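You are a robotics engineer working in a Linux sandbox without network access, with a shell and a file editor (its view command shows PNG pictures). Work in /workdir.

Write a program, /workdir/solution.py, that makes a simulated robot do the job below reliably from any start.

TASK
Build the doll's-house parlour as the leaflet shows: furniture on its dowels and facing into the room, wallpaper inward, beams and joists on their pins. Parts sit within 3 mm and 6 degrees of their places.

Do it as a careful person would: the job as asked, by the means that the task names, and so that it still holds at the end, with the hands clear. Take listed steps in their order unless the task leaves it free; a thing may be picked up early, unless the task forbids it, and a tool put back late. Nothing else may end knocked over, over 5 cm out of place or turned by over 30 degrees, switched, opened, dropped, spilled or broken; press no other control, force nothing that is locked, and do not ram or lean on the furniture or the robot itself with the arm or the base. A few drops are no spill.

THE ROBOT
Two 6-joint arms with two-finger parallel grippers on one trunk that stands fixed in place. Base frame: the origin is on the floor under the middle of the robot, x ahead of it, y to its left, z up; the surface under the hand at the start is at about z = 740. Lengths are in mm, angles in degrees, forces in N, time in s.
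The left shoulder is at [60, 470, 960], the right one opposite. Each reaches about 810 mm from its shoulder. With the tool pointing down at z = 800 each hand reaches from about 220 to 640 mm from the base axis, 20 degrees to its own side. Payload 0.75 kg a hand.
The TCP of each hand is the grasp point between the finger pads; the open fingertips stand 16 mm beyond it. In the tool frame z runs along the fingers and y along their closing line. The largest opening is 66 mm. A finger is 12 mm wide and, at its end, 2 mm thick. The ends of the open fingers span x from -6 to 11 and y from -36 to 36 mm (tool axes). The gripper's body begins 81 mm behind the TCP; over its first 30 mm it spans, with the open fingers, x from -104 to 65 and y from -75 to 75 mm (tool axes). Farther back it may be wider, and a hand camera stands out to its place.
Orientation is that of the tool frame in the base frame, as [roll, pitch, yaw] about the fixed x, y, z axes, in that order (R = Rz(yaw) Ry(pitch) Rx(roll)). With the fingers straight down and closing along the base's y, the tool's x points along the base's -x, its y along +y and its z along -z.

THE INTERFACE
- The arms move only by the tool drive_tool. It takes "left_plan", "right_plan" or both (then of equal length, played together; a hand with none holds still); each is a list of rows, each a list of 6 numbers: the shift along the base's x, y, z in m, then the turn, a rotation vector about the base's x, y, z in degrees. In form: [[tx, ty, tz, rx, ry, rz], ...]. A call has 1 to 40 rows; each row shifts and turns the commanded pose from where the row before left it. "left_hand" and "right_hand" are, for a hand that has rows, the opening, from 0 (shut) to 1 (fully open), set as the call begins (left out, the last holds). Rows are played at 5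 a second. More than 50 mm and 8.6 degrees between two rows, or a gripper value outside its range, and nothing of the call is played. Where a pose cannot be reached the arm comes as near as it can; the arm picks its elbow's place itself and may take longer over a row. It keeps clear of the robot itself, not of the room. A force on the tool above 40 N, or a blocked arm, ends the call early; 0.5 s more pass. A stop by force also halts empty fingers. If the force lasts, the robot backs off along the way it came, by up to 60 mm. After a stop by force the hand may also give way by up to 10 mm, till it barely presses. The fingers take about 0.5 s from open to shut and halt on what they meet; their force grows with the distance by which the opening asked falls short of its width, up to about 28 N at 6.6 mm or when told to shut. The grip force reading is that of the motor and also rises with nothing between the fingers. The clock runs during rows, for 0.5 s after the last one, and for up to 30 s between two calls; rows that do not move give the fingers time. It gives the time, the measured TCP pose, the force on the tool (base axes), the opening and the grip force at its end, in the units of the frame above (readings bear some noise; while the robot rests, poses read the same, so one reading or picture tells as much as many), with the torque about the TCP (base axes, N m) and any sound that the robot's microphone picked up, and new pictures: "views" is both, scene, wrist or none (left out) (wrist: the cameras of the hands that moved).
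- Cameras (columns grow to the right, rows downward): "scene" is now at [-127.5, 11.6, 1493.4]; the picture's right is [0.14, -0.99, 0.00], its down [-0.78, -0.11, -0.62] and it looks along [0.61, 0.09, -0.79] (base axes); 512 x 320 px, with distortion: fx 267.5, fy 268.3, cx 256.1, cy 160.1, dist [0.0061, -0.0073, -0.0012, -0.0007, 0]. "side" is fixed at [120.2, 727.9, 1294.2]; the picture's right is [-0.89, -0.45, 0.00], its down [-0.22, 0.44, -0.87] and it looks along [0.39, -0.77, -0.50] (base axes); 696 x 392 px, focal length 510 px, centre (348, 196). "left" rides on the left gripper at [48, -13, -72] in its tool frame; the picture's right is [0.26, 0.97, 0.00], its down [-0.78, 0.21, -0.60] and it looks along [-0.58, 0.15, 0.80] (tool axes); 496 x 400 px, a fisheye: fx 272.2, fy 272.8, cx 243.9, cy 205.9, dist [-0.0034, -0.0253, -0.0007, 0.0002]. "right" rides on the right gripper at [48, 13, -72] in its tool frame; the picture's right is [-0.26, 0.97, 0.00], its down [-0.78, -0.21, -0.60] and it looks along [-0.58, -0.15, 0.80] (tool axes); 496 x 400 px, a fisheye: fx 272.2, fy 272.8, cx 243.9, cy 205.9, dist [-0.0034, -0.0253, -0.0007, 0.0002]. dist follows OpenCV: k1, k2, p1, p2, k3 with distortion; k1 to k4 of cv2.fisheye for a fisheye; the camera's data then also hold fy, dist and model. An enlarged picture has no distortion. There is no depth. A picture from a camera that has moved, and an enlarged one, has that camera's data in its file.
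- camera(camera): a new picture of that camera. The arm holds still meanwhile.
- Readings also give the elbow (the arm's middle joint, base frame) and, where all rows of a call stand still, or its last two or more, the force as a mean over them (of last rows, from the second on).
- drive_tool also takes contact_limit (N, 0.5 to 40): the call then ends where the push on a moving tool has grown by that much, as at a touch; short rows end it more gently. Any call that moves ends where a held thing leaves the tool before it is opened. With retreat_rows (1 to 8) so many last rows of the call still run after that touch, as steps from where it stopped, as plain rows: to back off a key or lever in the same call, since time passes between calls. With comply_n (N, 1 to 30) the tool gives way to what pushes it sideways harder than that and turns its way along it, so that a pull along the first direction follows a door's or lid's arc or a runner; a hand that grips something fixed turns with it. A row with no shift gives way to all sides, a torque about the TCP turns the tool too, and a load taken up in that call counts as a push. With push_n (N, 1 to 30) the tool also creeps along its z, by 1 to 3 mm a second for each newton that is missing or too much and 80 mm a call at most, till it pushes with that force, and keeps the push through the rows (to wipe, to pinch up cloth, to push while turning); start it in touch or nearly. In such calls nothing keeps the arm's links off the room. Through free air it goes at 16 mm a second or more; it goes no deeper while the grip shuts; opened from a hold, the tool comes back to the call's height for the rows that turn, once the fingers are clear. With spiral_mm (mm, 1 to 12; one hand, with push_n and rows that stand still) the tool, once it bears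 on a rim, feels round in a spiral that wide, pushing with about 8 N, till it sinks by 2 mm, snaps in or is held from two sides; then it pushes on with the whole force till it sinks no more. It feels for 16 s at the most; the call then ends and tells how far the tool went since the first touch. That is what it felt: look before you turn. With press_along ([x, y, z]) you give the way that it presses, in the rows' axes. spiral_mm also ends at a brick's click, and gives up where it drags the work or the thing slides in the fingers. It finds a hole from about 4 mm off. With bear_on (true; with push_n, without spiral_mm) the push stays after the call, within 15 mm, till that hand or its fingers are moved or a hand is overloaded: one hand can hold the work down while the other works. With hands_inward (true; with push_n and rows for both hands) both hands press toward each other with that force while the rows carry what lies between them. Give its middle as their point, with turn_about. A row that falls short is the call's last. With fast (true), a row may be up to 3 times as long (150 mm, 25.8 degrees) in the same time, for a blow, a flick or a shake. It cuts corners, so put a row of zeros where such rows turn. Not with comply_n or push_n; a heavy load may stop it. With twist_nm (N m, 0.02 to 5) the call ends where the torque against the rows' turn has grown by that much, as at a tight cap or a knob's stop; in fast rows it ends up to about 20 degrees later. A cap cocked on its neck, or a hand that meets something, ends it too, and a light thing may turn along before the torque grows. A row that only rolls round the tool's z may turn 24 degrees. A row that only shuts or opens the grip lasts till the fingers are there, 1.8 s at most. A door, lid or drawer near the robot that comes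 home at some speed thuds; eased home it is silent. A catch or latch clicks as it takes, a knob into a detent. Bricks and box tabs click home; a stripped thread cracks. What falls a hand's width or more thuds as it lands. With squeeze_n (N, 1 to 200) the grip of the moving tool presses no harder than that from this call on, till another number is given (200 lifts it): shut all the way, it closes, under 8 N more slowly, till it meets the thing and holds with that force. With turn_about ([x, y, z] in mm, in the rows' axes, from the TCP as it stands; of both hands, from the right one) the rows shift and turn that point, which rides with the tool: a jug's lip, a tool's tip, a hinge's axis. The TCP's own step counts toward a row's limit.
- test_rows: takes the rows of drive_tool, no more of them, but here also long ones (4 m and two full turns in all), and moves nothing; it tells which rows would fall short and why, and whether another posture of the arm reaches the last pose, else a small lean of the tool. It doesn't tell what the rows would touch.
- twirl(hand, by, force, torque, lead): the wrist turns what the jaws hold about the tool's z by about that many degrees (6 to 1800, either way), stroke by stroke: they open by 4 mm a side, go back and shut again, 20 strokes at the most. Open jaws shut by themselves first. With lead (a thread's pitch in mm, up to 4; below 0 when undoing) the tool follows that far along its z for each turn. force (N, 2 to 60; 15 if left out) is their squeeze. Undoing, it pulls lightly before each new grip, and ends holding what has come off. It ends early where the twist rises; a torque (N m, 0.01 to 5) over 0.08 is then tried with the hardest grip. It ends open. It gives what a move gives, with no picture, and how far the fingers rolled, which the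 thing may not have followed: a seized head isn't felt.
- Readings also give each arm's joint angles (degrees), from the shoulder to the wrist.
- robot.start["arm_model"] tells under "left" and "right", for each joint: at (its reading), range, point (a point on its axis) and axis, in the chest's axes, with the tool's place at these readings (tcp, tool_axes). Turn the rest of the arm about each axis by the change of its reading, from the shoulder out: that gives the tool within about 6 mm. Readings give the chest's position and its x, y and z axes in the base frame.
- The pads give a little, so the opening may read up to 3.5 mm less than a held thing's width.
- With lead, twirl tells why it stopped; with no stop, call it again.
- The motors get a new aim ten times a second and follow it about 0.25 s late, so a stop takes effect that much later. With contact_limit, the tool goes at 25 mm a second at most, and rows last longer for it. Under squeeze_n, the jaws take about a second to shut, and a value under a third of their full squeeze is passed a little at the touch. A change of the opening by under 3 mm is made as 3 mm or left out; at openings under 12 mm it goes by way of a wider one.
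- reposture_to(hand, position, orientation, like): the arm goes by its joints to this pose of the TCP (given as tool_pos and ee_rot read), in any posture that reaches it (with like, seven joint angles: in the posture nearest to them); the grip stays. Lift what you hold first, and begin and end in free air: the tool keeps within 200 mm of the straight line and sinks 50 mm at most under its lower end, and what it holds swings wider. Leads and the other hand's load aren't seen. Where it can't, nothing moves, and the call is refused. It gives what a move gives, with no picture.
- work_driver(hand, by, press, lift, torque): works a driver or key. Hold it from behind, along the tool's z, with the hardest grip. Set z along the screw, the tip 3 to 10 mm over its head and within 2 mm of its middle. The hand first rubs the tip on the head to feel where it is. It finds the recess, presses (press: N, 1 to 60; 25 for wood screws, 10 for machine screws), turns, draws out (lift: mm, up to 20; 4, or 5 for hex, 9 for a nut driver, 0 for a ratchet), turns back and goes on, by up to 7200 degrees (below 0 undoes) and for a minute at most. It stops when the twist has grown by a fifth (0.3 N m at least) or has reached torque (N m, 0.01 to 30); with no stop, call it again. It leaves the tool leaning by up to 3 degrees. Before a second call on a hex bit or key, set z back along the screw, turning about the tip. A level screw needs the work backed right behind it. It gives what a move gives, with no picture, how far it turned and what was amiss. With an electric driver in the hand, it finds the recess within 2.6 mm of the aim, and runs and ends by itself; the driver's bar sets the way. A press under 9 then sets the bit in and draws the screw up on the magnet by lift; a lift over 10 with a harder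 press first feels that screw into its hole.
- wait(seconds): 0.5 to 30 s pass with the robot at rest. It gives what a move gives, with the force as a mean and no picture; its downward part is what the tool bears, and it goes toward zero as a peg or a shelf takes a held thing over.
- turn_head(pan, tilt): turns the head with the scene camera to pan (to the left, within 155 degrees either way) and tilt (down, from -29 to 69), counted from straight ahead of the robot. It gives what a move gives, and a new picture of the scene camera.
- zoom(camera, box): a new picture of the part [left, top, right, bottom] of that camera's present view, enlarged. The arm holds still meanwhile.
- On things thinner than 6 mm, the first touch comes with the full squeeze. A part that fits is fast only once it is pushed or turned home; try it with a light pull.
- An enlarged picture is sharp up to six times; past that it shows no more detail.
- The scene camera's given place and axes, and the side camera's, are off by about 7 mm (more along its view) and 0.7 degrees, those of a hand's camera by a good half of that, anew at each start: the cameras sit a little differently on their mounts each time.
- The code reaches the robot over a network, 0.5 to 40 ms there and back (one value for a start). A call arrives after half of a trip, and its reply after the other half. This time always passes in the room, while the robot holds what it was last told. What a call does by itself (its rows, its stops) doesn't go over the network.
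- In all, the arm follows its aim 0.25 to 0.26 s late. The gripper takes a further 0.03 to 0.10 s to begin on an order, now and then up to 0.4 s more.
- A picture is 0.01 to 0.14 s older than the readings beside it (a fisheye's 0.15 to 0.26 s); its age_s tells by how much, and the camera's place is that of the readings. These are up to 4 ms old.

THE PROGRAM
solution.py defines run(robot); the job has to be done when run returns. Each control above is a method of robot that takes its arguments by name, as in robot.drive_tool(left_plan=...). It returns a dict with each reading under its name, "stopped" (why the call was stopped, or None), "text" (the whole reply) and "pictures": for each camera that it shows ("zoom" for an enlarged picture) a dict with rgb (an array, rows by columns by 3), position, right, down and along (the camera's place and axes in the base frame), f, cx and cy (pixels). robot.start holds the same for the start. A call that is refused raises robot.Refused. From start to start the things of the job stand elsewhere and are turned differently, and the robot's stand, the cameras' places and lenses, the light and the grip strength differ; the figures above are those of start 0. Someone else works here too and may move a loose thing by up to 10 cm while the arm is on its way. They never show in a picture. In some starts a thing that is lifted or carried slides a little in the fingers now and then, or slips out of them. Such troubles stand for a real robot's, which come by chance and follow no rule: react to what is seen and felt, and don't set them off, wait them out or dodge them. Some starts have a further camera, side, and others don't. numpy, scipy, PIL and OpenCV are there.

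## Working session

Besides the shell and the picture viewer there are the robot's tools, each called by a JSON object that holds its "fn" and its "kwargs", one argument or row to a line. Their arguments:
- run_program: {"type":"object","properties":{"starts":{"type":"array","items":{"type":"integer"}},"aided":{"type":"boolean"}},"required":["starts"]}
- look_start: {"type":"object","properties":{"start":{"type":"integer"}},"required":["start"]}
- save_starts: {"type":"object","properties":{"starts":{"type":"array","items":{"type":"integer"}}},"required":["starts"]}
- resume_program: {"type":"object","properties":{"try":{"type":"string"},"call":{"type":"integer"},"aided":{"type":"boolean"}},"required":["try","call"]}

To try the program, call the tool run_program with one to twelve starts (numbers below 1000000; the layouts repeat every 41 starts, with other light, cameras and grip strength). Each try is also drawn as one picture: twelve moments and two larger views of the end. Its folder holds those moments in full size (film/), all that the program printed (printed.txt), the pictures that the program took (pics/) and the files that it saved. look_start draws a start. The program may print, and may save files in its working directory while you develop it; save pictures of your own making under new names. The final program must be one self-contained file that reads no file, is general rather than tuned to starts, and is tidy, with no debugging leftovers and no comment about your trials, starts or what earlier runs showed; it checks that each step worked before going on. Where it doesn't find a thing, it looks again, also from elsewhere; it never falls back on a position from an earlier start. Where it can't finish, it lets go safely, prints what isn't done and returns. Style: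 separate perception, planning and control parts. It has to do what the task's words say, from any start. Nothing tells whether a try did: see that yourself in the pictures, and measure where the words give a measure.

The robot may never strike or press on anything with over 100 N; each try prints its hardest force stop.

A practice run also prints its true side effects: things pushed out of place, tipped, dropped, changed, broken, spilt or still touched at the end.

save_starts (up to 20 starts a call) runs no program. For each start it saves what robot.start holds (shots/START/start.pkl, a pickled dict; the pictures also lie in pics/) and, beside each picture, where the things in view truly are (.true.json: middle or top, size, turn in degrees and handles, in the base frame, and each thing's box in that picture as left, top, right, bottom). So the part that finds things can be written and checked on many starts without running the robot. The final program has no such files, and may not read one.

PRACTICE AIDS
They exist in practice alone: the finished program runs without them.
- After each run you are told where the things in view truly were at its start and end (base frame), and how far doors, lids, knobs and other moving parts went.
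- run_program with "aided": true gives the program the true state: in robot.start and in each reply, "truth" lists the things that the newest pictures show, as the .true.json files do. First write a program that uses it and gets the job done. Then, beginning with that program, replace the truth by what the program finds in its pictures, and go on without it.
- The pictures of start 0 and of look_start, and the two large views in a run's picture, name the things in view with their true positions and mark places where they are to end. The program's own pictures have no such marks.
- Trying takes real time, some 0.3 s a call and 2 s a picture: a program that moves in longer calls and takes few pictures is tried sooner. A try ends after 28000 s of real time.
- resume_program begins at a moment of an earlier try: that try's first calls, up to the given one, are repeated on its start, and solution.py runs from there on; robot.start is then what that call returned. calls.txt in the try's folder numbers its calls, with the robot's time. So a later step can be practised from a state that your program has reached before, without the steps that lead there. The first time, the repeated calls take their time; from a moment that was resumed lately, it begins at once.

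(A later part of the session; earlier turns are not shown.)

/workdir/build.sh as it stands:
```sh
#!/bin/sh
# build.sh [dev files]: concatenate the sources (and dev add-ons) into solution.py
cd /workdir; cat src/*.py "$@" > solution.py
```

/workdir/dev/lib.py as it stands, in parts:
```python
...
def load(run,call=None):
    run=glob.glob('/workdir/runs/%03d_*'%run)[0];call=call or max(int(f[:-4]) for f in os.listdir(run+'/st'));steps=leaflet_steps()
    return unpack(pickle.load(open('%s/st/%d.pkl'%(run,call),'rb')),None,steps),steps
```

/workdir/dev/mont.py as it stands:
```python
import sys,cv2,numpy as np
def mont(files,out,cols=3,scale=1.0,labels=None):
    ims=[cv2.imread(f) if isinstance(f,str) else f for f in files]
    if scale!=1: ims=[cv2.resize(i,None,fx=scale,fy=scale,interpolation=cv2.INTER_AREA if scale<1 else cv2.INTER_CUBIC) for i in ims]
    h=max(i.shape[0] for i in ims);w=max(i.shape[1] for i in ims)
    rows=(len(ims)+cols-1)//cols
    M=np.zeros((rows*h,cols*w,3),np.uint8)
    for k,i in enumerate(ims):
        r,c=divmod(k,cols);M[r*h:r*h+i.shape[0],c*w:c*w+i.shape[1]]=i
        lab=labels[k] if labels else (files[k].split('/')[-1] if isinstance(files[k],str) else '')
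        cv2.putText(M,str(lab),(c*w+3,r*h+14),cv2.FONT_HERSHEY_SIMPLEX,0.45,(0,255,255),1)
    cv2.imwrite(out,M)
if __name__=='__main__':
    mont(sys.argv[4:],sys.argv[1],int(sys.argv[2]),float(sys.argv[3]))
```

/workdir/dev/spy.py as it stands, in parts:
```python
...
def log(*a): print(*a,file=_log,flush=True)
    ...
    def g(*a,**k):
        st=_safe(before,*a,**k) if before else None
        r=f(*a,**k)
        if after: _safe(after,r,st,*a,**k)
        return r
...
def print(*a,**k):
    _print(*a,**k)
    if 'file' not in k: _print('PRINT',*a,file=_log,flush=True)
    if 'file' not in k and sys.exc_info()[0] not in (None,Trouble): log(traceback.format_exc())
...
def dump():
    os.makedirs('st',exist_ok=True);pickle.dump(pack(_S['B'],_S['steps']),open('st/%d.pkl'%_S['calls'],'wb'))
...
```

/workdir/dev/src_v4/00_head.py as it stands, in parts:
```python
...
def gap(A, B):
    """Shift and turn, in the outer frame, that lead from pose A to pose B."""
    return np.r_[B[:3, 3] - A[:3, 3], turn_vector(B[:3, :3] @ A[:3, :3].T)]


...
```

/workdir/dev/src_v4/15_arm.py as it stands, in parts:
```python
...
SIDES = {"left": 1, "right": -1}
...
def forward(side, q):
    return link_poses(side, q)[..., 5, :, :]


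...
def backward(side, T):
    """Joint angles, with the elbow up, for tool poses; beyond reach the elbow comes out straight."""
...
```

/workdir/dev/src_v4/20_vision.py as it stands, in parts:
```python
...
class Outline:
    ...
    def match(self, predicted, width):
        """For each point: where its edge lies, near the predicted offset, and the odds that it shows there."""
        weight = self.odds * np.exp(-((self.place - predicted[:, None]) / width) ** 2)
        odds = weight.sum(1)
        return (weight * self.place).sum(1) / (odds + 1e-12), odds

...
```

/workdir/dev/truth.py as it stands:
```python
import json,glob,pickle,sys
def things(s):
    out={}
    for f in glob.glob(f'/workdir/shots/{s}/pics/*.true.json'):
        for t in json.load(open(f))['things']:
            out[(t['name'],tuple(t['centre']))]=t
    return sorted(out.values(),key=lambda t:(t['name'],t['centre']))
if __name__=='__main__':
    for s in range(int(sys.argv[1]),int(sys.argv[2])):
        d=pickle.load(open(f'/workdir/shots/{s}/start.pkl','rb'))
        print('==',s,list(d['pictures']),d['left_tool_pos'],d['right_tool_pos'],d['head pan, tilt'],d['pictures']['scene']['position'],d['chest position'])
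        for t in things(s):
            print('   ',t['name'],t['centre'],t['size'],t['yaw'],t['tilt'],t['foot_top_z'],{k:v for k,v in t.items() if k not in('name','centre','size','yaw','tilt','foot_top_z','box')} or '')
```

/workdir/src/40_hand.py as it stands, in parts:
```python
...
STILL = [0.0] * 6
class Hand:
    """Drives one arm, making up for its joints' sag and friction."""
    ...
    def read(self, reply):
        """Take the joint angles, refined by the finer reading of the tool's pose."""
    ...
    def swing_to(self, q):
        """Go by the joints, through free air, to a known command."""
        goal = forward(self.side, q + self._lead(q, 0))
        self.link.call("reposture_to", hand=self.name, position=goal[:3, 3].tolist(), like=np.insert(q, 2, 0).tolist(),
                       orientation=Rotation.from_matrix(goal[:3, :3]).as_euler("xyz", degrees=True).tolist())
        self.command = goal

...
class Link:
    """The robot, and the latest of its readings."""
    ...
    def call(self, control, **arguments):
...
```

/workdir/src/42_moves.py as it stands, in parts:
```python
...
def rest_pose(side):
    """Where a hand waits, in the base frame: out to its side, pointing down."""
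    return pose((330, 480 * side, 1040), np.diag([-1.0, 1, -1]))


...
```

View /workdir/runs/041_start95/film.png

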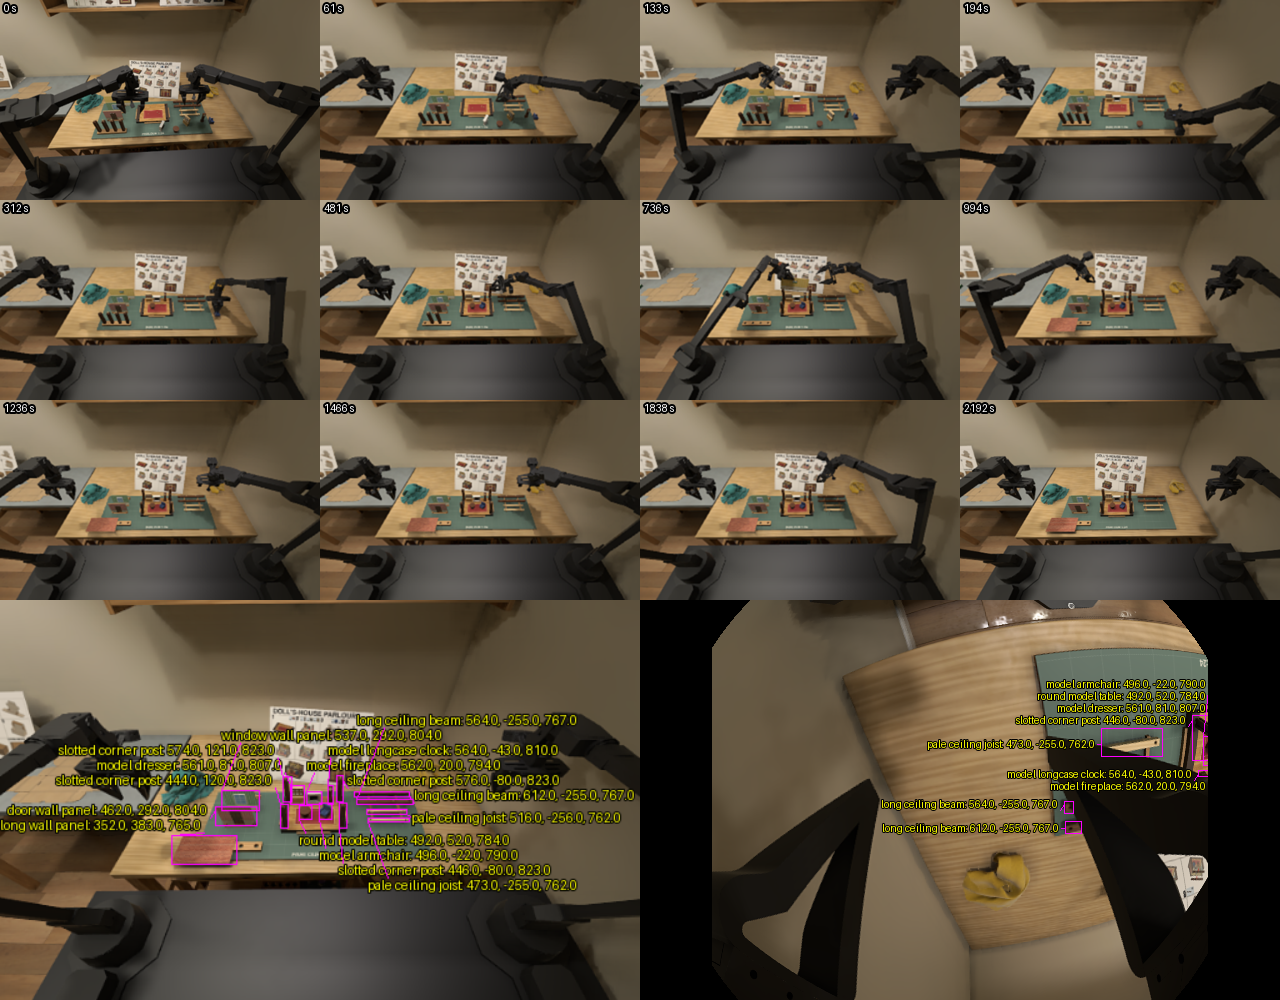

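```bash
cd /workdir && cat src/15_arm.py && cat > dev/el.py <<'EOF'
import re,glob,sys,numpy as np,collections
rows=[]
for run in sys.argv[1:]:
  for d in sorted(glob.glob('/workdir/runs/%s_start*'%run)):
    L=open(d+'/log.txt').read().split('\n');org=None;cur=None;drawn=0
    for l in L:
        if l.startswith('ORIGIN'): org=[float(x) for x in re.findall(r'-?[\d.]+',l)][:2]
        if l.startswith('SLIDE MAT'): drawn=float(l.split()[2])
        m=re.match(r' fit (.*) \[(.*)\] c(\d+)',l)
        if m: cur=dict(d=d[-12:],org=org,drawn=drawn,name=m[1],at=np.array(m[2].split(),float),q=None,ez=[],eng=0,ok=0);rows.append(cur)
        m=re.match(r'  travel (.) err.* q \[(.*)\]',l)
        if m and cur and cur['q'] is None: cur['q']=np.array(m[2].split(),float);cur['h']=m[1]
        m=re.match(r'  glide (.) by \[(.*)\] err \[(.*)\] F',l)
        if m and cur and not cur['eng']: cur['ez'].append(float(m[3].split()[2]))
        if l.startswith(' ENGAGE') and cur: cur['eng']+=1
        if l.startswith(' FITTED') and cur: cur['ok']=1;cur=None
        if l.startswith('REVIEW'): cur=None
rows=[r for r in rows if r['q'] is not None]
for lo,hi in((0,30),(30,35),(35,40),(40,45),(45,55),(55,70),(70,200)):
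    R=[r for r in rows if lo<=r['q'][2]<hi];e=np.concatenate([r['ez'][:-1] for r in R]+[[]])
    print(lo,hi,len(R),'ok',sum(r['ok'] for r in R),'engages',sum(r['eng'] for r in R),'z rms %.1f max %.1f'%(np.sqrt((e**2).mean()),np.abs(e).max()) if len(e) else '')
for r in sorted(rows,key=lambda r:r['q'][2]):
    if r['q'][2]<40: print(r['d'],r['org'],round(r['drawn']),r['name'],r['at'],r['h'],r['q'][2],r['eng'],r['ok'],r['ez'])
EOF
python3 dev/el.py 037 038 041
```

```text
# The arms. Joint angles q hold six values; all of these functions take stacks of them too.

SIDES = {"left": 1, "right": -1}
SHOULDER, HEAD = np.array([60.0, 470.0, 960.0]), np.array([-125.0, 0, 1490])
LINKS = np.array([(0, 0, 0), (59.5, 0, 300), (0, 0, 300), (0, 0, 0), (0, 0, 0), (0, 0, 199.8)])
UPPER_ARM, ELBOW_KINK = np.hypot(59.5, 300), np.degrees(np.arctan2(59.5, 300))
JOINT_LOW, JOINT_HIGH = np.array([-90, -60, 15, -172, 11, -172]), np.array([110, 70, 174, 172, 124, 172])


def spin(axis, angle):
    """Rotation matrices about the coordinate axis of that index."""
    angle = np.radians(angle)
    R = np.zeros(np.shape(angle) + (3, 3))
    a, b = (axis + 1) % 3, (axis + 2) % 3
    R[..., axis, axis] = 1
    R[..., a, a] = R[..., b, b] = np.cos(angle)
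    R[..., b, a], R[..., a, b] = np.sin(angle), -np.sin(angle)
    return R


def link_poses(side, q):
    """Pose of each link at its far end, in the base frame; the last one is the tool's."""
    q = np.asarray(q, float)
    poses = np.tile(np.eye(4), q.shape + (1, 1))
    R, p = np.eye(3), SHOULDER * (1, side, 1)
    for j, axis in enumerate((2, 1, 1, 2, 1, 2)):
        R = R @ spin(axis, q[..., j] * (-side if axis == 2 else 1))
        p = p + R @ LINKS[j]
        poses[..., j, :3, :3], poses[..., j, :3, 3] = R, p
    return poses


def forward(side, q):
    return link_poses(side, q)[..., 5, :, :]


def joint_axes(side, links):
    return np.array([-side * T[:3, 2] if j in (0, 3, 5) else T[:3, 1] for j, T in enumerate(links)])


def joint_motions(side, q, pivot):
    """The twist about pivot that one degree of each joint makes, as columns."""
    links = link_poses(side, q)
    axes, points = joint_axes(side, links), links[[0, 0, 1, 2, 3, 4], :3, 3]
    return np.c_[np.radians(np.cross(axes, pivot - points)), axes].T


def gravity_levers(side, q):
    """For each joint, the torque of a unit weight at unit distance along upper arm, forearm and hand."""
    links = link_poses(side, q)
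    along = np.array([unit(links[1, :3, :3] @ LINKS[1]), links[2, :3, 2], links[5, :3, 2]])
    return joint_axes(side, links) @ np.cross(Z, along).T * (np.arange(6)[:, None] <= (1, 2, 4))


def backward(side, T):
    """Joint angles, with the elbow up, for tool poses; beyond reach the elbow comes out straight."""
    wrist = T[..., :3, 3] - LINKS[5, 2] * T[..., :3, 2] - SHOULDER * (1, side, 1)
    heading = np.degrees(np.arctan2(wrist[..., 1], wrist[..., 0]))
    bend = np.arccos(np.clip(((wrist ** 2).sum(-1) - UPPER_ARM ** 2 - 300 ** 2) / (600 * UPPER_ARM), -1, 1))
    shoulder = np.degrees(np.arctan2(np.hypot(wrist[..., 0], wrist[..., 1]), wrist[..., 2])
                          - np.arctan2(300 * np.sin(bend), UPPER_ARM + 300 * np.cos(bend))) - ELBOW_KINK
    elbow = np.degrees(bend) + ELBOW_KINK
    M = np.swapaxes(spin(2, heading) @ spin(1, shoulder + elbow), -1, -2) @ T[..., :3, :3]
    hand = np.degrees([np.arctan2(M[..., 1, 2], M[..., 0, 2]), np.arccos(np.clip(M[..., 2, 2], -1, 1)),
                       np.arctan2(M[..., 2, 1], -M[..., 2, 0])])
    return np.stack([-side * heading, shoulder, elbow, -side * hand[0], hand[1], -side * hand[2]], -1)


def within_limits(q, margin=0.0):
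    return ((q > JOINT_LOW + margin) & (q < JOINT_HIGH - margin)).all(-1)


# The middle of the pads, in the tool frame, and how much wider than a part the fingers open.
PAD, PLAY = np.array([3.0, 0, 6.5]), 14.0


def hand_pieces(side, opening):
    """Corners of the convex pieces of a hand, in the tool frame; the two finger ends come first."""
    tip = slab(16, (-1.5, 9.5), (0, 2)) + slab(-34, (-19, 19), (3, 23.5))
    root = brick((-27, 30), (4, 28), (-34, -78))
    fingers = [(np.array(piece) + (0, opening / 2, 0)) * (1, s, 1) for piece in (tip, root) for s in (-1, 1)]
    return np.array(fingers + [brick((-22, 30), both(77), (-77, -108)), brick((-120, -22), both(25), (-84, -140)),
                               brick((30, 65), both(13) - 13 * side, (-69, -105)),
                               brick((-42, 32), both(32), (-108, -225))], float)


def hand_blocks(side, opening):
    """The same hand as boxes along the tool's axes, with its tapering fingers cut in slices."""
    pieces, cuts = hand_pieces(side, opening), (0, 0.12, 0.27, 0.48, 0.72, 1)
    return np.vstack([[np.vstack([p[:4] + share * (p[4:] - p[:4]) for share in ends])
                       for p in pieces[:2] for ends in zip(cuts, cuts[1:])], pieces[2:]])


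FOREARM = np.array([brick(both(28), both(32), (25, -320))], float)
UPPER_LINK = np.array([slab(25, both(38), both(44)) + slab(-300, both(38) - 59.5, both(44))], float)


def arm_mask(pieces):
    return Shape([Solid(corners, RUBBER, 0) for corners in pieces])


PALM_MASKS = {side: arm_mask(hand_pieces(side, 0)[4:]) for side in (-1, 1)}
LINK_MASKS = {1: arm_mask(UPPER_LINK), 2: arm_mask([*FOREARM, brick(both(46), both(48), (-215, -345))])}
0 30 8 ok 2 engages 13 z rms 4.4 max 11.1
30 35 7 ok 5 engages 9 z rms 3.3 max 6.2
35 40 35 ok 34 engages 40 z rms 2.4 max 9.7
40 45 77 ok 72 engages 77 z rms 2.4 max 6.8
45 55 188 ok 185 engages 201 z rms 1.9 max 7.3
55 70 142 ok 139 engages 149 z rms 1.4 max 5.9
70 200 83 ok 83 engages 85 z rms 1.1 max 4.6
/038_start64 [510.0, 20.0] 0 long wall [65.  0. 18.] l 20.0 2 0 [-1.3, -2.7, 4.1, 4.9, -9.3, 3.4]
/038_start64 [510.0, 20.0] 0 long wall [65.  0. 18.] l 21.0 0 0 []
/038_start64 [510.0, 20.0] 0 long wall [65.  0. 18.] l 24.0 0 0 [9.4]
/037_start68 [510.0, 20.0] 0 long wall [65.  0. 18.] l 25.0 2 1 [3.8, 11.1, 4.2, -4.5]
/037_start54 [510.0, 20.0] 0 long wall [65.  0. 18.] l 28.0 3 1 [-6.3, -1.1, 2.0]
/041_start82 [560.0, 20.0] 59 long wall [65.  0. 18.] l 28.0 4 0 [0.1, -2.0, 3.0, 3.1, -2.2, 2.7]
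/041_start95 [510.0, 20.0] 0 long wall [65.  0. 18.] l 29.0 0 0 []
/041_start95 [510.0, 20.0] 0 long wall [65.  0. 18.] l 29.0 2 0 [-3.1, 0.6, -0.3, 1.5, -2.6]
/037_start66 [560.0, -80.0] 0 dresser [52. 61. 18.] r 30.0 0 0 [-0.5, 1.9, -0.2, 1.5, 0.5, 2.2, 1.0, 0.2]
041_start100 [560.0, 20.0] 65 long wall [65.  0. 18.] l 31.0 3 1 [4.1, -1.2, -1.8, 6.1, 1.5, -0.7]
/037_start55 [560.0, 20.0] 68 long wall [65.  0. 18.] l 32.0 1 1 [2.5, -7.9]
/038_start56 [560.0, -80.0] 0 dresser [52. 61. 18.] r 32.0 1 0 [6.2, -4.4, 4.2, -3.5]
/038_start51 [560.0, 20.0] 72 long wall [65.  0. 18.] l 33.0 1 1 [5.6, -1.6, -2.5]
/038_start53 [560.0, 20.0] 59 long wall [65.  0. 18.] l 34.0 2 1 [-4.9, 1.7]
041_start101 [610.0, 20.0] 0 clock [ 53. -63.  18.] r 34.0 1 1 [-0.1, -3.9]
/038_start43 [460.0, -30.0] 0 long wall [65.  0. 18.] l 35.0 1 1 [-0.1, 2.9, -5.9]
041_start103 [560.0, 20.0] 68 beam [ 65.   0. 128.] r 35.0 1 1 [-1.4, -1.7, 0.9, 3.6, -2.1, -2.6]
/041_start89 [610.0, -30.0] 86 beam [ 65.   0. 128.] r 35.0 1 1 [-0.0, 3.7, -0.5, 1.0, 4.5, -4.2]
/038_start61 [510.0, 20.0] 0 long wall [65.  0. 18.] l 36.0 2 1 [-0.0, 1.0]
/041_start85 [460.0, -130.0] 0 window wall [  0. 100.  18.] l 36.0 2 1 [-0.4, -2.1, -0.7, 1.9, 9.7, -0.6]
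/041_start91 [610.0, 20.0] 86 post [ 65. 100.  18.] l 36.0 1 1 [1.5, -2.2, 1.4, 0.4, 1.7, -1.2]
/037_start45 [560.0, 20.0] 67 long wall [65.  0. 18.] l 37.0 2 1 [-1.9, 4.9, 1.4, -0.6, -0.2, -2.0]
/037_start47 [560.0, -80.0] 61 window wall [  0. 100.  18.] l 37.0 2 1 [2.2, 3.6]
/037_start48 [610.0, -30.0] 86 beam [ 65.   0. 128.] r 37.0 1 1 [-2.5, -0.7]
/038_start44 [460.0, -130.0] 0 window wall [  0. 100.  18.] l 37.0 1 1 [2.0, 1.7, -4.9]
/038_start52 [560.0, -30.0] 0 dresser [52. 61. 18.] l 37.0 1 1 [-0.8, -5.0]
/038_start53 [560.0, 20.0] 0 dresser [52. 61. 18.] l 37.0 1 1 [-2.5, -0.2, 1.1, 0.6, -0.8, -0.7]
/041_start86 [560.0, 20.0] 0 fireplace [52.  0. 18.] l 37.0 1 1 [2.7, -4.4]
/041_start86 [560.0, 20.0] 65 long wall [65.  0. 18.] l 37.0 3 1 [-7.0, 6.2, 0.6, 0.8, -0.7]
/041_start88 [560.0, -80.0] 60 window wall [  0. 100.  18.] l 37.0 1 1 [0.6, -1.3, -2.4]
/037_start48 [610.0, -30.0] 86 joist [  0.   36.  137.5] r 38.0 1 1 [1.2, 1.3, 0.2, 0.6, 0.5, -5.2]
/037_start60 [610.0, 20.0] 0 clock [ 53. -63.  18.] r 38.0 1 1 [1.8, -2.0, 3.2]
/038_start44 [460.0, -130.0] 0 window wall [  0. 100.  18.] l 38.0 0 0 []
/038_start52 [560.0, -30.0] 63 beam [ 65.   0. 128.] r 38.0 1 1 [-4.0, 3.5, -4.8, -0.4, 0.7, -4.3]
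/038_start69 [510.0, -80.0] 0 beam [ 65.   0. 128.] r 38.0 1 1 [1.6, 0.6, 0.4, 1.5, 1.2, -8.1]
041_start103 [560.0, 20.0] 68 post [ -65. -100.   18.] l 38.0 1 1 [-2.8, -1.4, -5.0]
/041_start82 [560.0, 20.0] 59 beam [ 65.   0. 128.] r 38.0 1 1 [-2.5, -7.2]
/041_start91 [610.0, 20.0] 86 joist [  0.  -36.  137.5] r 38.0 1 1 [-1.4, -4.2]
/037_start50 [610.0, 20.0] 86 post [ 65. 100.  18.] l 39.0 1 1 [-1.9, 2.2]
/037_start50 [610.0, 20.0] 86 beam [ 65.   0. 128.] l 39.0 1 1 [-0.5, -1.5]
/038_start49 [460.0, 20.0] 0 joist [  0.   36.  137.5] r 39.0 1 1 [0.9, 3.6, 1.9, 2.3, -0.2, -4.3]
/038_start52 [560.0, -30.0] 0 fireplace [52.  0. 18.] r 39.0 1 1 [-4.8, 1.0, 1.4, -1.7, 1.4, -4.0]
/038_start52 [560.0, -30.0] 63 post [ 65. 100.  18.] l 39.0 1 1 [-1.7, -0.4, 2.7, -0.4, -3.3, 0.1]
/038_start57 [560.0, -30.0] 0 fireplace [52.  0. 18.] r 39.0 1 1 [-3.7, 0.2]
/038_start61 [510.0, 20.0] 0 fireplace [52.  0. 18.] l 39.0 1 1 [-2.7, 2.9, 0.6, -1.8]
/038_start64 [510.0, 20.0] 0 post [ -65. -100.   18.] l 39.0 1 1 [-2.3, -4.2, 2.5]
/038_start69 [510.0, -80.0] 0 long wall [65.  0. 18.] r 39.0 1 1 [-2.0, -2.1, -2.7, -2.0, -3.3]
041_start101 [610.0, 20.0] 86 joist [  0.  -36.  137.5] r 39.0 1 1 [-1.2, -1.2, 0.3, 3.4, -0.4, -0.5]
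041_start103 [560.0, 20.0] 68 post [ 65. 100.  18.] l 39.0 1 1 [-2.3, -2.0, 1.6, 0.6, -1.3]
/041_start82 [560.0, 20.0] 59 post [ -65. -100.   18.] l 39.0 1 1 [2.7, -0.4, 0.7]
```

```bash
cd /workdir && ls dev | tr '\n' ' '; cat > dev/x8.py <<'EOF'

import pickle
def run(robot):
    link=Link(robot);hands=[Hand(link,n) for n in SIDES];link.listeners+=[h.read for h in hands]
    for h in hands: h.swing_to(backward(h.side,rest_pose(h.side)))
    out={}
    for name,q in (('ext',np.array([20,40,36,40,60,30.])),('mid',np.array([20,20,75,40,60,30.]))):
        h=hands[0];h.swing_to(q)
        d=gap(forward(1,q),forward(1,q+[2,-4,4,3,3,3]));d=np.r_[d[:3].round(1)/1000,d[3:].round(2)]
        for mode in ('one','pair','long'):
            rec=[]
            for k in range(25):
                if mode=='pair':
                    for s in (1,-1): link.call('drive_tool',left_plan=[(s*d).tolist()]+[STILL]*2)
                elif mode=='one': link.call('drive_tool',left_plan=[d.tolist(),STILL,STILL,(-d).tolist(),STILL,STILL])
                else: link.call('drive_tool',left_plan=([d.tolist(),STILL,STILL,(-d).tolist(),STILL,STILL])*4)
                rec.append((h.q.copy(),h.read_tool.copy()))
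            out[name,mode]=rec
    pickle.dump(out,open('noise.pkl','wb'))
EOF
./build.sh dev/x8.py
```

```text
P.json a1.py a2.py a3.py a4.py a5.py a6.py b1.py b2.py b3.py b4.py b5.py b6.py b7.py b8.npy b8.py ba.pkl ba.py base.py bench.py bench_a.pkl bench_base.pkl body.pkl bv.py c1.py c2.py chk.py d1.py dq.py e1.py e2.py e3.py e4.py e5.py e6.py e7.py e8.py ed.py el.py f1.py f2.py f3.py f4.py g1.py g2.py gt.pkl gt.py hyp_k0.pkl hyp_k12.pkl hyp_k4.pkl lf.py lf2.py lg.sh lib.py m1.py m2.pkl m2.py m3.py m4.py m5.py m6.pkl m6.py m7.py m8.py mont.py n1.py overlays p1.py plot.py pm.py r1.py rec.py recidx.pkl res.sh resume.txt rl.py s0.py s1.py s2.py s3.py s4.py s5.py s6.py s7.py s8.py spy.py src_v1 src_v2 src_v3 src_v4 state.py surveys sv.py t.py t1.py t2.py t3.py truth.py util.py worlds x1.py x2.py x3.py x4.py x5.py x6.py x7.py 
```

{"fn": "run_program", "kwargs": {
  "starts": [95],
  "aided": true
}}

```text
start 95: the program ran to its end; ended at 470 s after 204 calls; force stops 0; side effects: none; picture: runs/042_start95/film.png
truly, at the start (base frame, mm): model fireplace middle [375.0, -42.0, 776.0], turned -26.0 degrees; model dresser middle [401.0, -212.0, 789.0], turned -147.0 degrees; model longcase clock middle [418.0, -332.0, 792.0], turned -90.0 degrees; round model table middle [347.0, -133.0, 766.0], turned 42.0 degrees; model armchair middle [413.0, -398.0, 762.0], turned -3.0 degrees; slotted corner post middle [365.0, 370.0, 819.0], turned -90.0 degrees; slotted corner post middle [365.0, 318.0, 819.0], turned -90.0 degrees; slotted corner post middle [365.0, 266.0, 819.0], turned -90.0 degrees; slotted corner post middle [365.0, 214.0, 819.0], turned -90.0 degrees; long wall panel middle [606.0, 292.0, 804.0], turned -90.0 degrees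; window wall panel middle [537.0, 292.0, 804.0], turned -90.0 degrees; door wall panel middle [463.0, 292.0, 804.0], turned -90.0 degrees; long ceiling beam middle [612.0, -255.0, 767.0], turned -90.0 degrees; pale ceiling joist middle [516.0, -256.0, 762.0], turned -90.0 degrees; long ceiling beam middle [564.0, -255.0, 767.0], turned -90.0 degrees; pale ceiling joist middle [473.0, -255.0, 762.0], turned -90.0 degrees
truly, at the end (base frame, mm): model fireplace middle [375.0, -42.0, 776.0], turned -26.0 degrees; model dresser middle [401.0, -212.0, 789.0], turned -147.0 degrees; model longcase clock middle [418.0, -332.0, 792.0], turned -90.0 degrees; round model table middle [347.0, -133.0, 766.0], turned 42.0 degrees; model armchair middle [413.0, -398.0, 762.0], turned -3.0 degrees; slotted corner post middle [365.0, 370.0, 819.0], turned -90.0 degrees; slotted corner post middle [365.0, 318.0, 819.0], turned -90.0 degrees; slotted corner post middle [365.0, 266.0, 819.0], turned -90.0 degrees; slotted corner post middle [365.0, 214.0, 819.0], turned -90.0 degrees; long wall panel middle [606.0, 292.0, 804.0], turned -90.0 degrees; window wall panel middle [537.0, 292.0, 804.0], turned -90.0 degrees; door wall panel middle [463.0, 292.0, 804.0], turned -90.0 degrees; long ceiling beam middle [612.0, -255.0, 767.0], turned -90.0 degrees; pale ceiling joist middle [516.0, -256.0, 762.0], turned -90.0 degrees; long ceiling beam middle [564.0, -255.0, 767.0], turned -90.0 degrees; pale ceiling joist middle [473.0, -255.0, 762.0], turned -90.0 degrees
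```

```bash
cd /workdir && cat > dev/n2.py <<'EOF'
from lib import *
import pickle
np.set_printoptions(precision=2,suppress=True,linewidth=200)
o=pickle.load(open('/workdir/runs/042_start95/noise.pkl','rb'))
for k,rec in o.items():
    q=np.array([r[0] for r in rec]);g=np.array([gap(rec[0][1],r[1]) for r in rec])
    print(k,'sd',g.std(0),'diff sd/√2',np.diff(g,axis=0).std(0)/2**.5,'\n   q sd',q.std(0),'diff',np.diff(q,axis=0).std(0)/2**.5)
    print('  x',g[:,0].round(1));print('  z',g[:,2].round(1));print('  rz',g[:,5].round(2))
EOF
cd dev && python3 n2.py
```

```text
('ext', 'one') sd [1.23 1.29 1.05 0.11 0.23 0.11] diff sd/√2 [1.15 1.21 0.89 0.09 0.21 0.11] 
   q sd [0.14 0.58 1.15 0.28 0.45 0.43] diff [0.13 0.55 1.09 0.29 0.37 0.43]
  x [0.  1.2 0.5 1.5 3.8 3.3 1.6 1.7 1.2 3.9 2.7 1.5 0.3 1.5 2.7 1.9 1.6 2.3 2.8 2.4 2.2 5.2 0.2 0.5 1.9]
  z [ 0.  -0.2 -2.1 -1.3 -0.7  0.1 -2.2 -2.6 -2.8 -1.   1.3 -0.3 -0.3  0.   0.5 -1.6 -0.8  0.1  0.9 -0.5 -0.8  0.4 -0.2 -1.9 -0.2]
  rz [ 0.   -0.1  -0.18 -0.   -0.18 -0.28 -0.04 -0.06 -0.06 -0.12 -0.08 -0.08 -0.08 -0.34 -0.28 -0.28 -0.14 -0.18 -0.12 -0.12 -0.1   0.1  -0.28  0.04 -0.12]
('ext', 'pair') sd [1.33 1.18 1.4  0.12 0.19 0.09] diff sd/√2 [1.27 1.04 0.97 0.13 0.17 0.09] 
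   q sd [0.12 0.52 0.98 0.23 0.39 0.42] diff [0.11 0.47 0.83 0.18 0.32 0.33]
  x [ 0.  -1.4  0.7  1.1 -0.3 -2.9 -1.1  0.2  1.7 -0.9 -1.8  2.4  0.5  1.4  1.3 -0.4 -2.3 -1.   0.   0.  -1.4  1.5  1.8 -0.3  0.6]
  z [ 0.   1.5  0.8  0.5 -2.  -2.1 -1.9 -3.5 -1.4 -1.  -1.1 -2.9 -2.3 -2.7 -2.7 -3.5 -2.2 -0.3 -0.4 -0.8 -0.3  1.  -2.9 -2.3 -1. ]
  rz [ 0.   -0.14  0.04  0.06 -0.02 -0.1  -0.1  -0.12 -0.04 -0.12 -0.1  -0.04 -0.08 -0.   -0.22 -0.36  0.02 -0.2  -0.12 -0.2  -0.1  -0.1  -0.04 -0.1  -0.04]
('ext', 'long') sd [1.63 1.42 1.33 0.14 0.19 0.09] diff sd/√2 [1.79 1.44 1.22 0.16 0.16 0.11] 
   q sd [0.15 0.71 1.31 0.31 0.48 0.51] diff [0.15 0.81 1.46 0.37 0.54 0.59]
  x [ 0.  -2.3  3.1 -2.3 -1.2 -2.6  1.4 -1.8 -1.5 -2.3  0.6 -1.5  0.7  0.7 -0.9 -1.3 -2.1 -1.4 -1.6 -2.5 -0.8  0.3  3.7 -1.  -0.8]
  z [ 0.   0.6 -3.9 -1.  -1.5 -0.4  1.   1.  -1.7 -1.4 -2.8 -1.5 -2.5 -1.7 -2.  -1.6 -1.9 -4.3 -1.8 -0.8 -0.1 -2.4 -0.4 -1.6 -3.1]
  rz [ 0.   -0.02 -0.04 -0.06 -0.16 -0.14 -0.06  0.   -0.2   0.   -0.14 -0.04 -0.04 -0.06 -0.12  0.02 -0.12  0.08 -0.02 -0.08 -0.16 -0.16  0.02 -0.28  0.18]
('mid', 'one') sd [1.37 1.07 1.29 0.11 0.18 0.12] diff sd/√2 [0.89 1.09 0.69 0.11 0.17 0.12] 
   q sd [0.15 0.26 0.52 0.19 0.3  0.29] diff [0.15 0.25 0.42 0.2  0.3  0.29]
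  x [ 0.  -1.4 -1.9 -0.6 -1.8 -2.6  0.4 -0.9  0.8 -1.   0.8  1.2  1.   1.3 -0.2  0.1  0.4 -1.   0.3  0.5 -0.5  0.6  2.2  2.3  3.4]
  z [ 0.   0.1  0.  -0.4  0.2  1.5 -0.3 -0.6  0.3  2.2  2.   1.8  3.9  3.2  3.3  2.6  3.1  1.6  1.5  1.1  0.2  1.5  1.5  1.5  3.1]
  rz [0.   0.39 0.29 0.11 0.5  0.3  0.29 0.19 0.1  0.21 0.19 0.2  0.4  0.31 0.31 0.21 0.19 0.11 0.2  0.19 0.41 0.21 0.42 0.3  0.51]
('mid', 'pair') sd [1.   1.21 1.07 0.12 0.13 0.11] diff sd/√2 [0.88 1.07 0.89 0.13 0.13 0.12] 
   q sd [0.15 0.22 0.45 0.19 0.24 0.29] diff [0.13 0.22 0.39 0.17 0.21 0.26]
  x [ 0.  -0.8  1.7  0.6  0.2  1.8 -0.4  0.7  0.4  0.2  1.3 -0.7 -0.8  0.4  2.8  1.5 -0.5 -0.1 -1.  -0.8 -0.7 -0.7 -0.2 -0.3 -1.1]
  z [ 0.  -1.2 -1.3 -0.5  0.2  0.6  0.2  1.7  0.4 -2.   0.4  0.5  1.  -0.2  1.1  1.8  0.3 -0.4  0.8 -1.   0.6 -1.3 -2.2 -1.7 -0.6]
  rz [ 0.    0.09  0.19  0.09  0.01 -0.01 -0.01  0.19  0.19  0.08 -0.01  0.11 -0.02 -0.01  0.09  0.21 -0.01 -0.12  0.3   0.21  0.    0.19 -0.11  0.09 -0.1 ]
('mid', 'long') sd [0.84 1.08 1.15 0.11 0.12 0.13] diff sd/√2 [0.85 0.79 1.21 0.11 0.09 0.12] 
   q sd [0.14 0.15 0.34 0.17 0.28 0.23] diff [0.11 0.14 0.27 0.2  0.2  0.25]
  x [ 0.   0.  -1.1  0.4  0.   0.  -0.6 -1.9  0.9  1.2 -0.2 -0.9  0.2 -1.1 -2.   0.7 -0.2 -0.1 -0.9 -0.8 -1.2 -0.5  1.3  0.2 -0.7]
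  z [ 0.  -1.9  2.3  0.2  1.9 -0.2 -0.3 -1.2 -0.8  0.3  0.3 -0.8 -0.5 -1.2 -0.7 -1.9 -1.6  0.4 -1.5  0.7 -2.2  0.5  1.1  1.2 -0.6]
  rz [ 0.   -0.21 -0.11 -0.19 -0.1  -0.01 -0.01 -0.21  0.19  0.2   0.01 -0.19 -0.09 -0.11  0.    0.1  -0.11  0.3   0.   -0.11 -0.1  -0.11 -0.01 -0.09 -0.11]
```

```bash
cd /workdir && cat src/27_finder.py src/25_search.py
```

```text
STANDING = spread_of((2.5, 2.5, 0.7), (1, 2, 4))
SEATED = spread_of((1, 1, 2), 1.5)
WALLS, TIMBERS = ("door wall", "window wall", "long wall"), ("beam", "joist")

# What each slot of the racks and rails may hold, in the order in which the head sees them.
SLOTS = ([[("post", upright(-145, y, 14, -90))] for y in (194, 246, 298, 350)]
         + [[(kind, upright(x, 272, 0, yaw)) for yaw in (-90, 90) for kind in WALLS] for x in (-45, 25, 95)]
         + [[(kind, upright(x, -275, 7.8, -90))] for kind, x in (("joist", -37), ("joist", 6), ("beam", 54), ("beam", 102))])

# The parts of the kit, those first that are least easily taken for others.
INVENTORY = {"long wall": 1, "door wall": 1, "window wall": 1, "table": 1, "fireplace": 1, "beam": 2,
             "post": 4, "clock": 1, "armchair": 1, "joist": 2, "dresser": 1}


def flipped(shape, at):
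    """The poses of a part turned over or about, in which it may look much the same."""
    return [at @ motion(np.r_[0, 0, 0, 180 * axis], shape.middle) for axis in (X, Y, Z)]


def rarity(at):
    """What speaks against a pose: parts mostly stand, sometimes lie, and seldom stand on their heads."""
    return 8 * (lean_of(at) > 25) + 30 * (lean_of(at) > 150)


class Sighting:
    """What a Fit says of a part: that it shows clearly, or is absent, or (hidden, or faint) neither."""

    def __init__(self, fit):
        self.clear = fit is not None and fit.backing > 4 and fit.share > 0.55
        self.absent = fit is not None and (fit.backing < -3 or fit.backing > 4 and fit.share < 0.4)


class Finder:
    """Finds the parts, and notices when one has gone from where it was."""

    SURE, LIKELY = 1.1, 0.45

    def __init__(self, world, eyes):
        self.world, self.eyes = world, eyes

    def missing(self):
        return [kind for kind, count in INVENTORY.items()
                for _ in range(count - sum(part.name == kind for part in self.world.parts))]

    def overview(self):
        return [self.eyes.from_head(brick((-240, 150), ys, (0, 60))) for ys in ((-650, -100), (-270, 270), (100, 650))]

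    def _fit_best(self, part, views, guesses):
        """Fit a part at some (bonus, pose, doubt), and leave it at the best if the views back that. Returns its Fit."""
        before, fitted = part.pose, []
        for bonus, part.pose, doubt in guesses:
            at, fit = self.eyes.try_fit(part, views, doubt)
            if fit:
                fitted.append((bonus + fit.worth, at, fit))
        _, at, fit = max(fitted, key=lambda entry: entry[0], default=(0, before, None))
        self.world.put(part, at if fit and fit.backing > 4 else before)
        return fit

    def locate(self, part, views, doubt, rivals=(), flips=False):
        """Measure a part. Returns a Sighting.

        Some rivals, as (pose, doubt), are tried too, and so is the part turned about or over,
        if flips are asked for and one of them looks likelier.
        """
        guesses = [(12, part.pose, doubt)] + [(0, *rival) for rival in rivals]
        if flips:
            evidence, poses = [Evidence(view, self.world.besides(part)) for view in views], [part.pose] + flipped(part.shape, part.pose)
            scores = [sum(e.test(part.shape, at, 3, 1.4)[0] for e in evidence) for at in poses]
            guesses += [(0, at, STANDING) for score, at in zip(scores, poses) if score > scores[0] + 0.15]
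        return Sighting(self._fit_best(part, views, guesses))

    def _adopt(self, evidence, kind, poses):
        """Take a part into the world at the best of some poses, if the picture backs it well enough."""
        part = Part(kind, poses[0])
        poses = poses + [twin for at in poses if lean_of(at) > 150 for twin in flipped(part.shape, at)[:2]]
        guesses = [(40 * evidence.test(part.shape, at, 2, 1)[0] - rarity(at), at, STANDING) for at in poses]
        fit = self._fit_best(part, [evidence.view], guesses)
        if not fit or fit.backing < 8 or evidence.test(part.shape, part.pose)[0] < self.LIKELY:
            return None
        self.world.parts.append(part)
        return part

    def check_slots(self):
        racks, rails = (self.eyes.from_head(brick(*span)) for span in (((-165, 100), (175, 370), (0, 120)), ((-50, 120), (-390, -160), (0, 20))))
        for slot in SLOTS:
            tried = {kind: [] for kind, _ in slot if kind in self.missing()}
            if not tried or not self.world.vacant(slot[0][1]):
                continue
            evidence = Evidence(racks if slot[0][1][1, 3] > 0 else rails, self.world.besides())
            for kind, at in slot:
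                ways = itertools.product(range(-96, 97, 12), (-8, -4, 0, 4, 8)) if kind in TIMBERS else [(0, 0)]
                if kind in tried:
                    tried[kind] += [evidence.test(SHAPES[kind], at @ upright(along, 0, 0, yaw), 8, 1.5) for along, yaw in ways]
            kind = max(tried, key=lambda k: max(score for score, _ in tried[k]))
            poses = [at for _, at in distinct(kind, tried[kind], 2)]
            if kind in TIMBERS:
                poses += [rest for at in poses for rest in settled(SHAPES[kind], at, self.world.fixtures, 12)]
            self._adopt(evidence, kind, poses)

    def search(self, kind, views):
        """Look for one part in some views, and take it into the world if it is found."""
        shape, ground = SHAPES[kind], self.world.besides()
        spots = [(*spot, evidence) for evidence in (Evidence(view, ground) for view in views) for spot in evidence.spots(shape, 4)]
        tried, best = [], (0, None, None)
        for strength, spot, evidence in sorted(spots, key=lambda s: -s[0]):
            if len(tried) < 5 and best[0] < self.SURE and strength > 0.12 and all(np.linalg.norm(spot - s) > 0.45 * shape.radius for s in tried):
                tried.append(spot)
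                guesses = evidence.guesses(kind, spot, ground)
                if guesses and guesses[0][0] > best[0]:
                    best = guesses[0][0], guesses, evidence
        score, guesses, evidence = best
        if score < 0.6 * self.LIKELY:
            return None
        middle = apply(guesses[0][1], shape.middle)
        if not evidence.view.fisheye:
            evidence = Evidence(self.eyes.from_head(middle + np.array(brick(*[both(shape.radius)] * 3))), ground)
        if score < self.SURE:
            guesses = distinct(kind, guesses + evidence.guesses(kind, middle, ground), 7)
        return self._adopt(evidence, kind, [at for _, at in guesses])

    def find_missing(self, views):
        found = [self.search(kind, views) for kind in self.missing()]
        return [part for part in found if part]

    def gone(self, parts, views):
        """Those of some parts that the views show gone from where they were, or out of their places."""
        fits = [self.eyes.try_fit(part, views, SEATED if part.place else STANDING / 3) for part in parts]
        return [part for part, (at, fit) in zip(parts, fits)
                if fit and fit.size > 18 and (fit.backing < -3 or fit.backing > 4 and part.place and not part.place.suits(at, 1.5))]


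# ======================================================================================
# Perception: finding parts wherever and however they lie
# ======================================================================================

def resting_turns(kind):
    """The rotations in which a part can rest on a level surface, one of each set that look alike."""
    shape, kept = SHAPES[kind], np.zeros((0, 3, 3))
    planes = np.unique(ConvexHull(shape.points).equations.round(5), axis=0)
    step = min(np.degrees(9 / shape.radius), 15)
    for plane in sorted(planes, key=lambda p: p[2]):
        height = -plane[:3] @ shape.centre - plane[3]
        slant = np.linalg.norm(np.cross(planes[:, :3], plane[:3]), axis=1)
        margins = -(planes[:, :3] @ (shape.centre + height * plane[:3]) + planes[:, 3])[slant > 0.01] / slant[slant > 0.01]
        if margins.min() > 0.08 * height:
            down = Rotation.align_vectors([-Z], [plane[:3]])[0].as_matrix()
            for yaw in np.linspace(0, 360, 4 * int(90 / step + 1), endpoint=False):
                alike = turn(yaw * Z) @ down @ SYMMETRIES[kind][:, :3, :3]
                if not (np.einsum("aij,bij->ab", kept, alike) > 1 + 2 * np.cos(np.radians(0.7 * step))).any():
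                    kept = np.vstack([kept, alike[:1]])
    return kept


RESTING_TURNS = Book(resting_turns)


def surface(bodies, xy, way=1):
    """Heights at which some bodies are first met from above (or from below); nan where they aren't."""
    eye = np.r_[xy.mean(0), 4000 * way]
    rays = unit(np.c_[xy, np.zeros(len(xy))] - eye)
    hits = Hits(bodies, eye, rays)
    return np.where(hits.body >= 0, eye[2] + hits.distance * rays[:, 2], np.nan)


def settled(shape, at, ground, tipping=0.0):
    """The poses into which a part would sink on the ground; more than one if it is near tipping."""
    corners, centre = apply(at, shape.points), apply(at, shape.centre)
    low, high = corners.min(0), corners.max(0)
    xy = np.array(list(itertools.product(*[np.arange(low[k] + 0.4, high[k], 1.7) for k in (0, 1)])))
    lift = np.nan_to_num(surface(ground, xy), nan=BENCH_TOP) - surface([Body("", shape, at)], xy, -1)
    cloud = np.c_[xy - centre[:2], lift][np.isfinite(lift)]
    planes = ConvexHull(np.vstack([cloud, cloud[::7] - 99 * Z]), qhull_options="QJ").equations
    planes = planes[planes[:, 2] > 0.85]
    poses = [shifted(at, cloud[:, 2].max() * Z)] if not len(planes) else []
    for offset in tipping * np.array([(0, 0), (1, 0), (-1, 0), (0, 1), (0, -1)] if len(planes) else np.zeros((0, 2))):
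        plane = planes[(-(planes[:, :2] @ offset + planes[:, 3]) / planes[:, 2]).argmin()]
        tilt = np.degrees(np.cross(Z, plane[:3])) if plane[2] < 0.9995 else np.zeros(3)
        rest = motion(np.r_[0, 0, -plane[3] / plane[2], tilt], centre) @ at
        if all(np.linalg.norm(gap(rest, other)) > 4 for other in poses):
            poses.append(rest)
    return poses


def on_free_bench(points):
    return (points[..., 0] > BENCH_X[0]) & (points[..., 0] < MAT_X[1] + 28) & (np.abs(points[..., 1]) < BENCH_Y - 30)


def likeness(seen, expected):
    """From 0 to 1: how well tones match, allowing for light and shade."""
    light = np.maximum(np.abs(seen[..., 0] - expected[..., 0] + 0.12) - 0.33, 0) / 0.25
    warmth = seen[..., 1:] - expected[..., 1:]
    return np.exp(-0.5 * (light ** 2 + (warmth[..., 0] / 0.075) ** 2 + ((warmth[..., 1] - warmth[..., 0]) / 0.1) ** 2))


class Evidence:
    """What a view shows beyond the things already known, for trying out guesses at a part's pose."""

    DIRECTIONS = np.array([(np.cos(a), np.sin(a)) for a in np.arange(8) * np.pi / 8], np.float32)

    def __init__(self, view, known):
        self.view, size = view, tuple(view.size.tolist())
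        grid = np.stack(np.meshgrid(*[np.arange(0.5, n, 2) for n in size]), -1)
        hits = Hits(list(known) + view.masks, view.pose[:3, 3], view.rays(grid.reshape(-1, 2)))

        def image(values):
            return cv2.resize(np.float32(values).reshape(*grid.shape[:2], -1), size, interpolation=cv2.INTER_NEAREST)

        tones = tone(cv2.GaussianBlur(view.rgb, (0, 0), 0.9)).astype(np.float32)
        expected = tone(hits.colour)
        misfit = view.sample(grid, tones).reshape(-1, 3) - expected
        on_bench = (hits.albedo == BENCH).all(1) & (hits.normal[:, 2] > 0.9)
        if on_bench.sum() > 300:
            expected[on_bench] += np.median(misfit[on_bench], 0) - view.tint
        self.tones, expected = tones - np.float32(view.tint), image(np.nan_to_num(expected))
        near = [np.roll(expected, shift, (0, 1)) for shift in ((0, 0), (2, 0), (-2, 0), (0, 2), (0, -2))]
        self.explained = np.max([likeness(self.tones, tones) for tones in near], 0)
        self.shaded = np.maximum(self.explained, 0.6 * likeness(self.tones, expected + np.float32((-0.6, 0.01, 0.02))))
        self.depth = image(np.where(hits.trust > 0, hits.distance, 0) * view.inside(grid.reshape(-1, 2)))
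        self.searched = image((hits.body >= 0) & (hits.trust > 0) & on_free_bench(self.at_height(grid.reshape(-1, 2), BENCH_TOP)))
        self.known_edges = cv2.dilate(np.float32(np.abs(cv2.Laplacian(expected, -1)).max(2) > 0.1), np.ones((5, 5)))
        slopes = np.stack([cv2.Sobel(tones * np.float32((1, 1.5, 1)), -1, *order) for order in ((1, 0), (0, 1))], -1) / 8
        power = ((slopes @ self.DIRECTIONS.T) ** 2).sum(2)
        total = (slopes ** 2).sum((2, 3))[..., None] + 1e-9
        self.edges = np.float32((power / total) ** 3 * total / (total + 0.035 ** 2) * (1 - 0.4 * self.known_edges[..., None]))
        self.widened = {}

    def _scale(self, point):
        return self.view.focal[0] / np.linalg.norm(point - self.view.pose[:3, 3])

    def at_height(self, pixels, height):
        rays, eye = self.view.rays(pixels), self.view.pose[:3, 3]
        return eye + rays * (height - eye[2]) / np.minimum(rays[..., 2:], -0.05)

    def spots(self, shape, count):
        """(Strength, point) where something of a part's colours shows that nothing known accounts for."""
        colours = np.unique(shape.colours, axis=0)
        fits = np.max([likeness(self.tones, tone(c * shade)) for c in colours for shade in (1, SHADE)], 0)
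        busy = cv2.blur(self.edges.max(2) * (1 - self.known_edges), (5, 5))
        strange = np.maximum(1 - self.shaded, 1.5 * np.maximum(busy - 0.25, 0)) * self.searched
        scale = self._scale(self.at_height(self.view.size / 2, 0))
        heat, found = cv2.GaussianBlur(np.float32(fits * strange), (0, 0), 9 * scale), []
        for _ in range(count):
            _, strength, _, pixel = cv2.minMaxLoc(heat)
            found.append((strength, self.at_height(pixel, 10)))
            cv2.circle(heat, pixel, int(0.9 * shape.radius * scale), 0, -1)
        return found

    def test(self, shape, at, reach=0.0, step=1.0):
        """The best (score, pose) of a part moved across the view by up to reach mm, at steps of that size."""
        view, body = self.view, Body("", shape, at)
        scale, corners = self._scale(body.middle), view.project(apply(at, shape.points))
        if not view.inside(corners, -reach * scale).any() or corners.min() < -2000:
            return 0.0, at
        pitch = shape.radius / 11
        outline = Outline(view, [body], (), max(pitch * scale, 2), 160)
        inner = np.stack(np.meshgrid(*[np.arange(a, b, pitch * scale) for a, b in zip(corners.min(0), corners.max(0))]), -1).reshape(-1, 2)
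        hits = Hits([body], view.pose[:3, 3], view.rays(inner))
        inner, distance, colours, normals = (values[hits.body == 0] for values in (inner, hits.distance, hits.colour, hits.normal))
        steps = np.arange(-(reach // step), reach // step + 1) * step * scale
        shifts = np.stack(np.meshgrid(steps, steps), -1).reshape(-1, 1, 2)
        width = 2 * int(0.6 * step * scale + 0.7) + 1
        if width not in self.widened:
            self.widened[width] = cv2.dilate(self.edges, np.ones((width, width)))

        def look(pixels, distances):
            columns, rows = np.clip(np.rint(pixels + shifts), 0, view.size - 1).astype(int).transpose(2, 0, 1)
            return rows, columns, self.depth[rows, columns] > distances - 6 - 0.7 * min(reach, 20)

        rows, columns, seen = look(inner, distance)
        tones, level = self.tones[rows, columns], normals[:, 2] > 0.9
        alike = likeness(tones, np.float32(tone(colours)))
        for glare in (40, 100) if view.fisheye else ():
            alike[:, level] = np.maximum(alike[:, level], 0.8 * likeness(tones[:, level], np.float32(tone(colours[level] + glare))))
        gain = alike - np.maximum(self.shaded[rows, columns], 0.35)
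        colour = (gain * seen).sum(1)
        rows, columns, seen = look(outline.pixels, outline.distance)
        edges = self.widened[width][rows, columns, np.abs(outline.across @ self.DIRECTIONS.T).argmax(1)]
        scores = (colour + 1.6 * ((edges - 0.22 - 0.012 * width) * seen) @ np.sqrt(outline.trust)) / 100
        pixel = view.project(body.middle) + shifts[scores.argmax(), 0]
        return scores.max(), shifted(at, self.at_height(pixel, body.middle[2]) - body.middle) if reach else at

    def guesses(self, kind, spot, ground):
        """The few likeliest poses of a part about some point, each resting on the ground."""
        shape, eye = SHAPES[kind], self.view.pose[:3, 3]
        level = np.nan_to_num(surface(ground, spot[None, :2]), nan=BENCH_TOP)[0].clip(BENCH_TOP, FLOOR_TOP)
        tried = []
        for R in RESTING_TURNS[kind]:
            middle = self.at_height(self.view.project(spot), level + (R @ shape.middle)[2] - (shape.points @ R[2]).min())
            tried.append(self.test(shape, pose(middle - R @ shape.middle, R), 0.75 * shape.radius, max(shape.radius / 18, 2)))
        tried = [self.test(shape, at, shape.radius / 7, 1.2) for _, at in sorted(tried, key=lambda t: -t[0])[:30]]
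        found = []
        for _, at in sorted(tried, key=lambda t: -t[0])[:9]:
            for _ in range(2):
                middle = apply(at, shape.middle)
                rise = apply(settled(shape, at, ground)[0], shape.middle)[2] - middle[2]
                at = shifted(at, (eye - middle) * np.clip(rise, -15, 15) / (eye - middle)[2])
            for rest in settled(shape, at, ground, 6):
                found += [self.test(shape, turned, 4, 1) for turned in
                          (motion(np.r_[0, 0, 0, angle * Z], apply(rest, shape.middle)) @ rest for angle in np.array([-1, 0, 1]) * 170 / shape.radius)]
        return distinct(kind, [(score + 0.15 * (lean_of(at) < 25), at) for score, at in found
                               if on_free_bench(apply(at, shape.middle))], 5)


def difference(kind, A, B):
    """How far a part's corners lie apart at two poses, its symmetries allowed for."""
    shape = SHAPES[kind]
    corners = np.c_[brick(*zip(shape.low, shape.high)), np.ones(8)].T
    return np.linalg.norm(A @ corners - B @ SYMMETRIES[kind] @ corners, axis=1).max(1).min()


def distinct(kind, scored, count):
    """The best of some (score, pose) that differ from each other."""
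    kept = []
    for score, at in sorted(scored, key=lambda entry: -entry[0]):
        if len(kept) < count and all(difference(kind, at, other) > 7 for _, other in kept):
            kept.append((score, at))
    return kept
```

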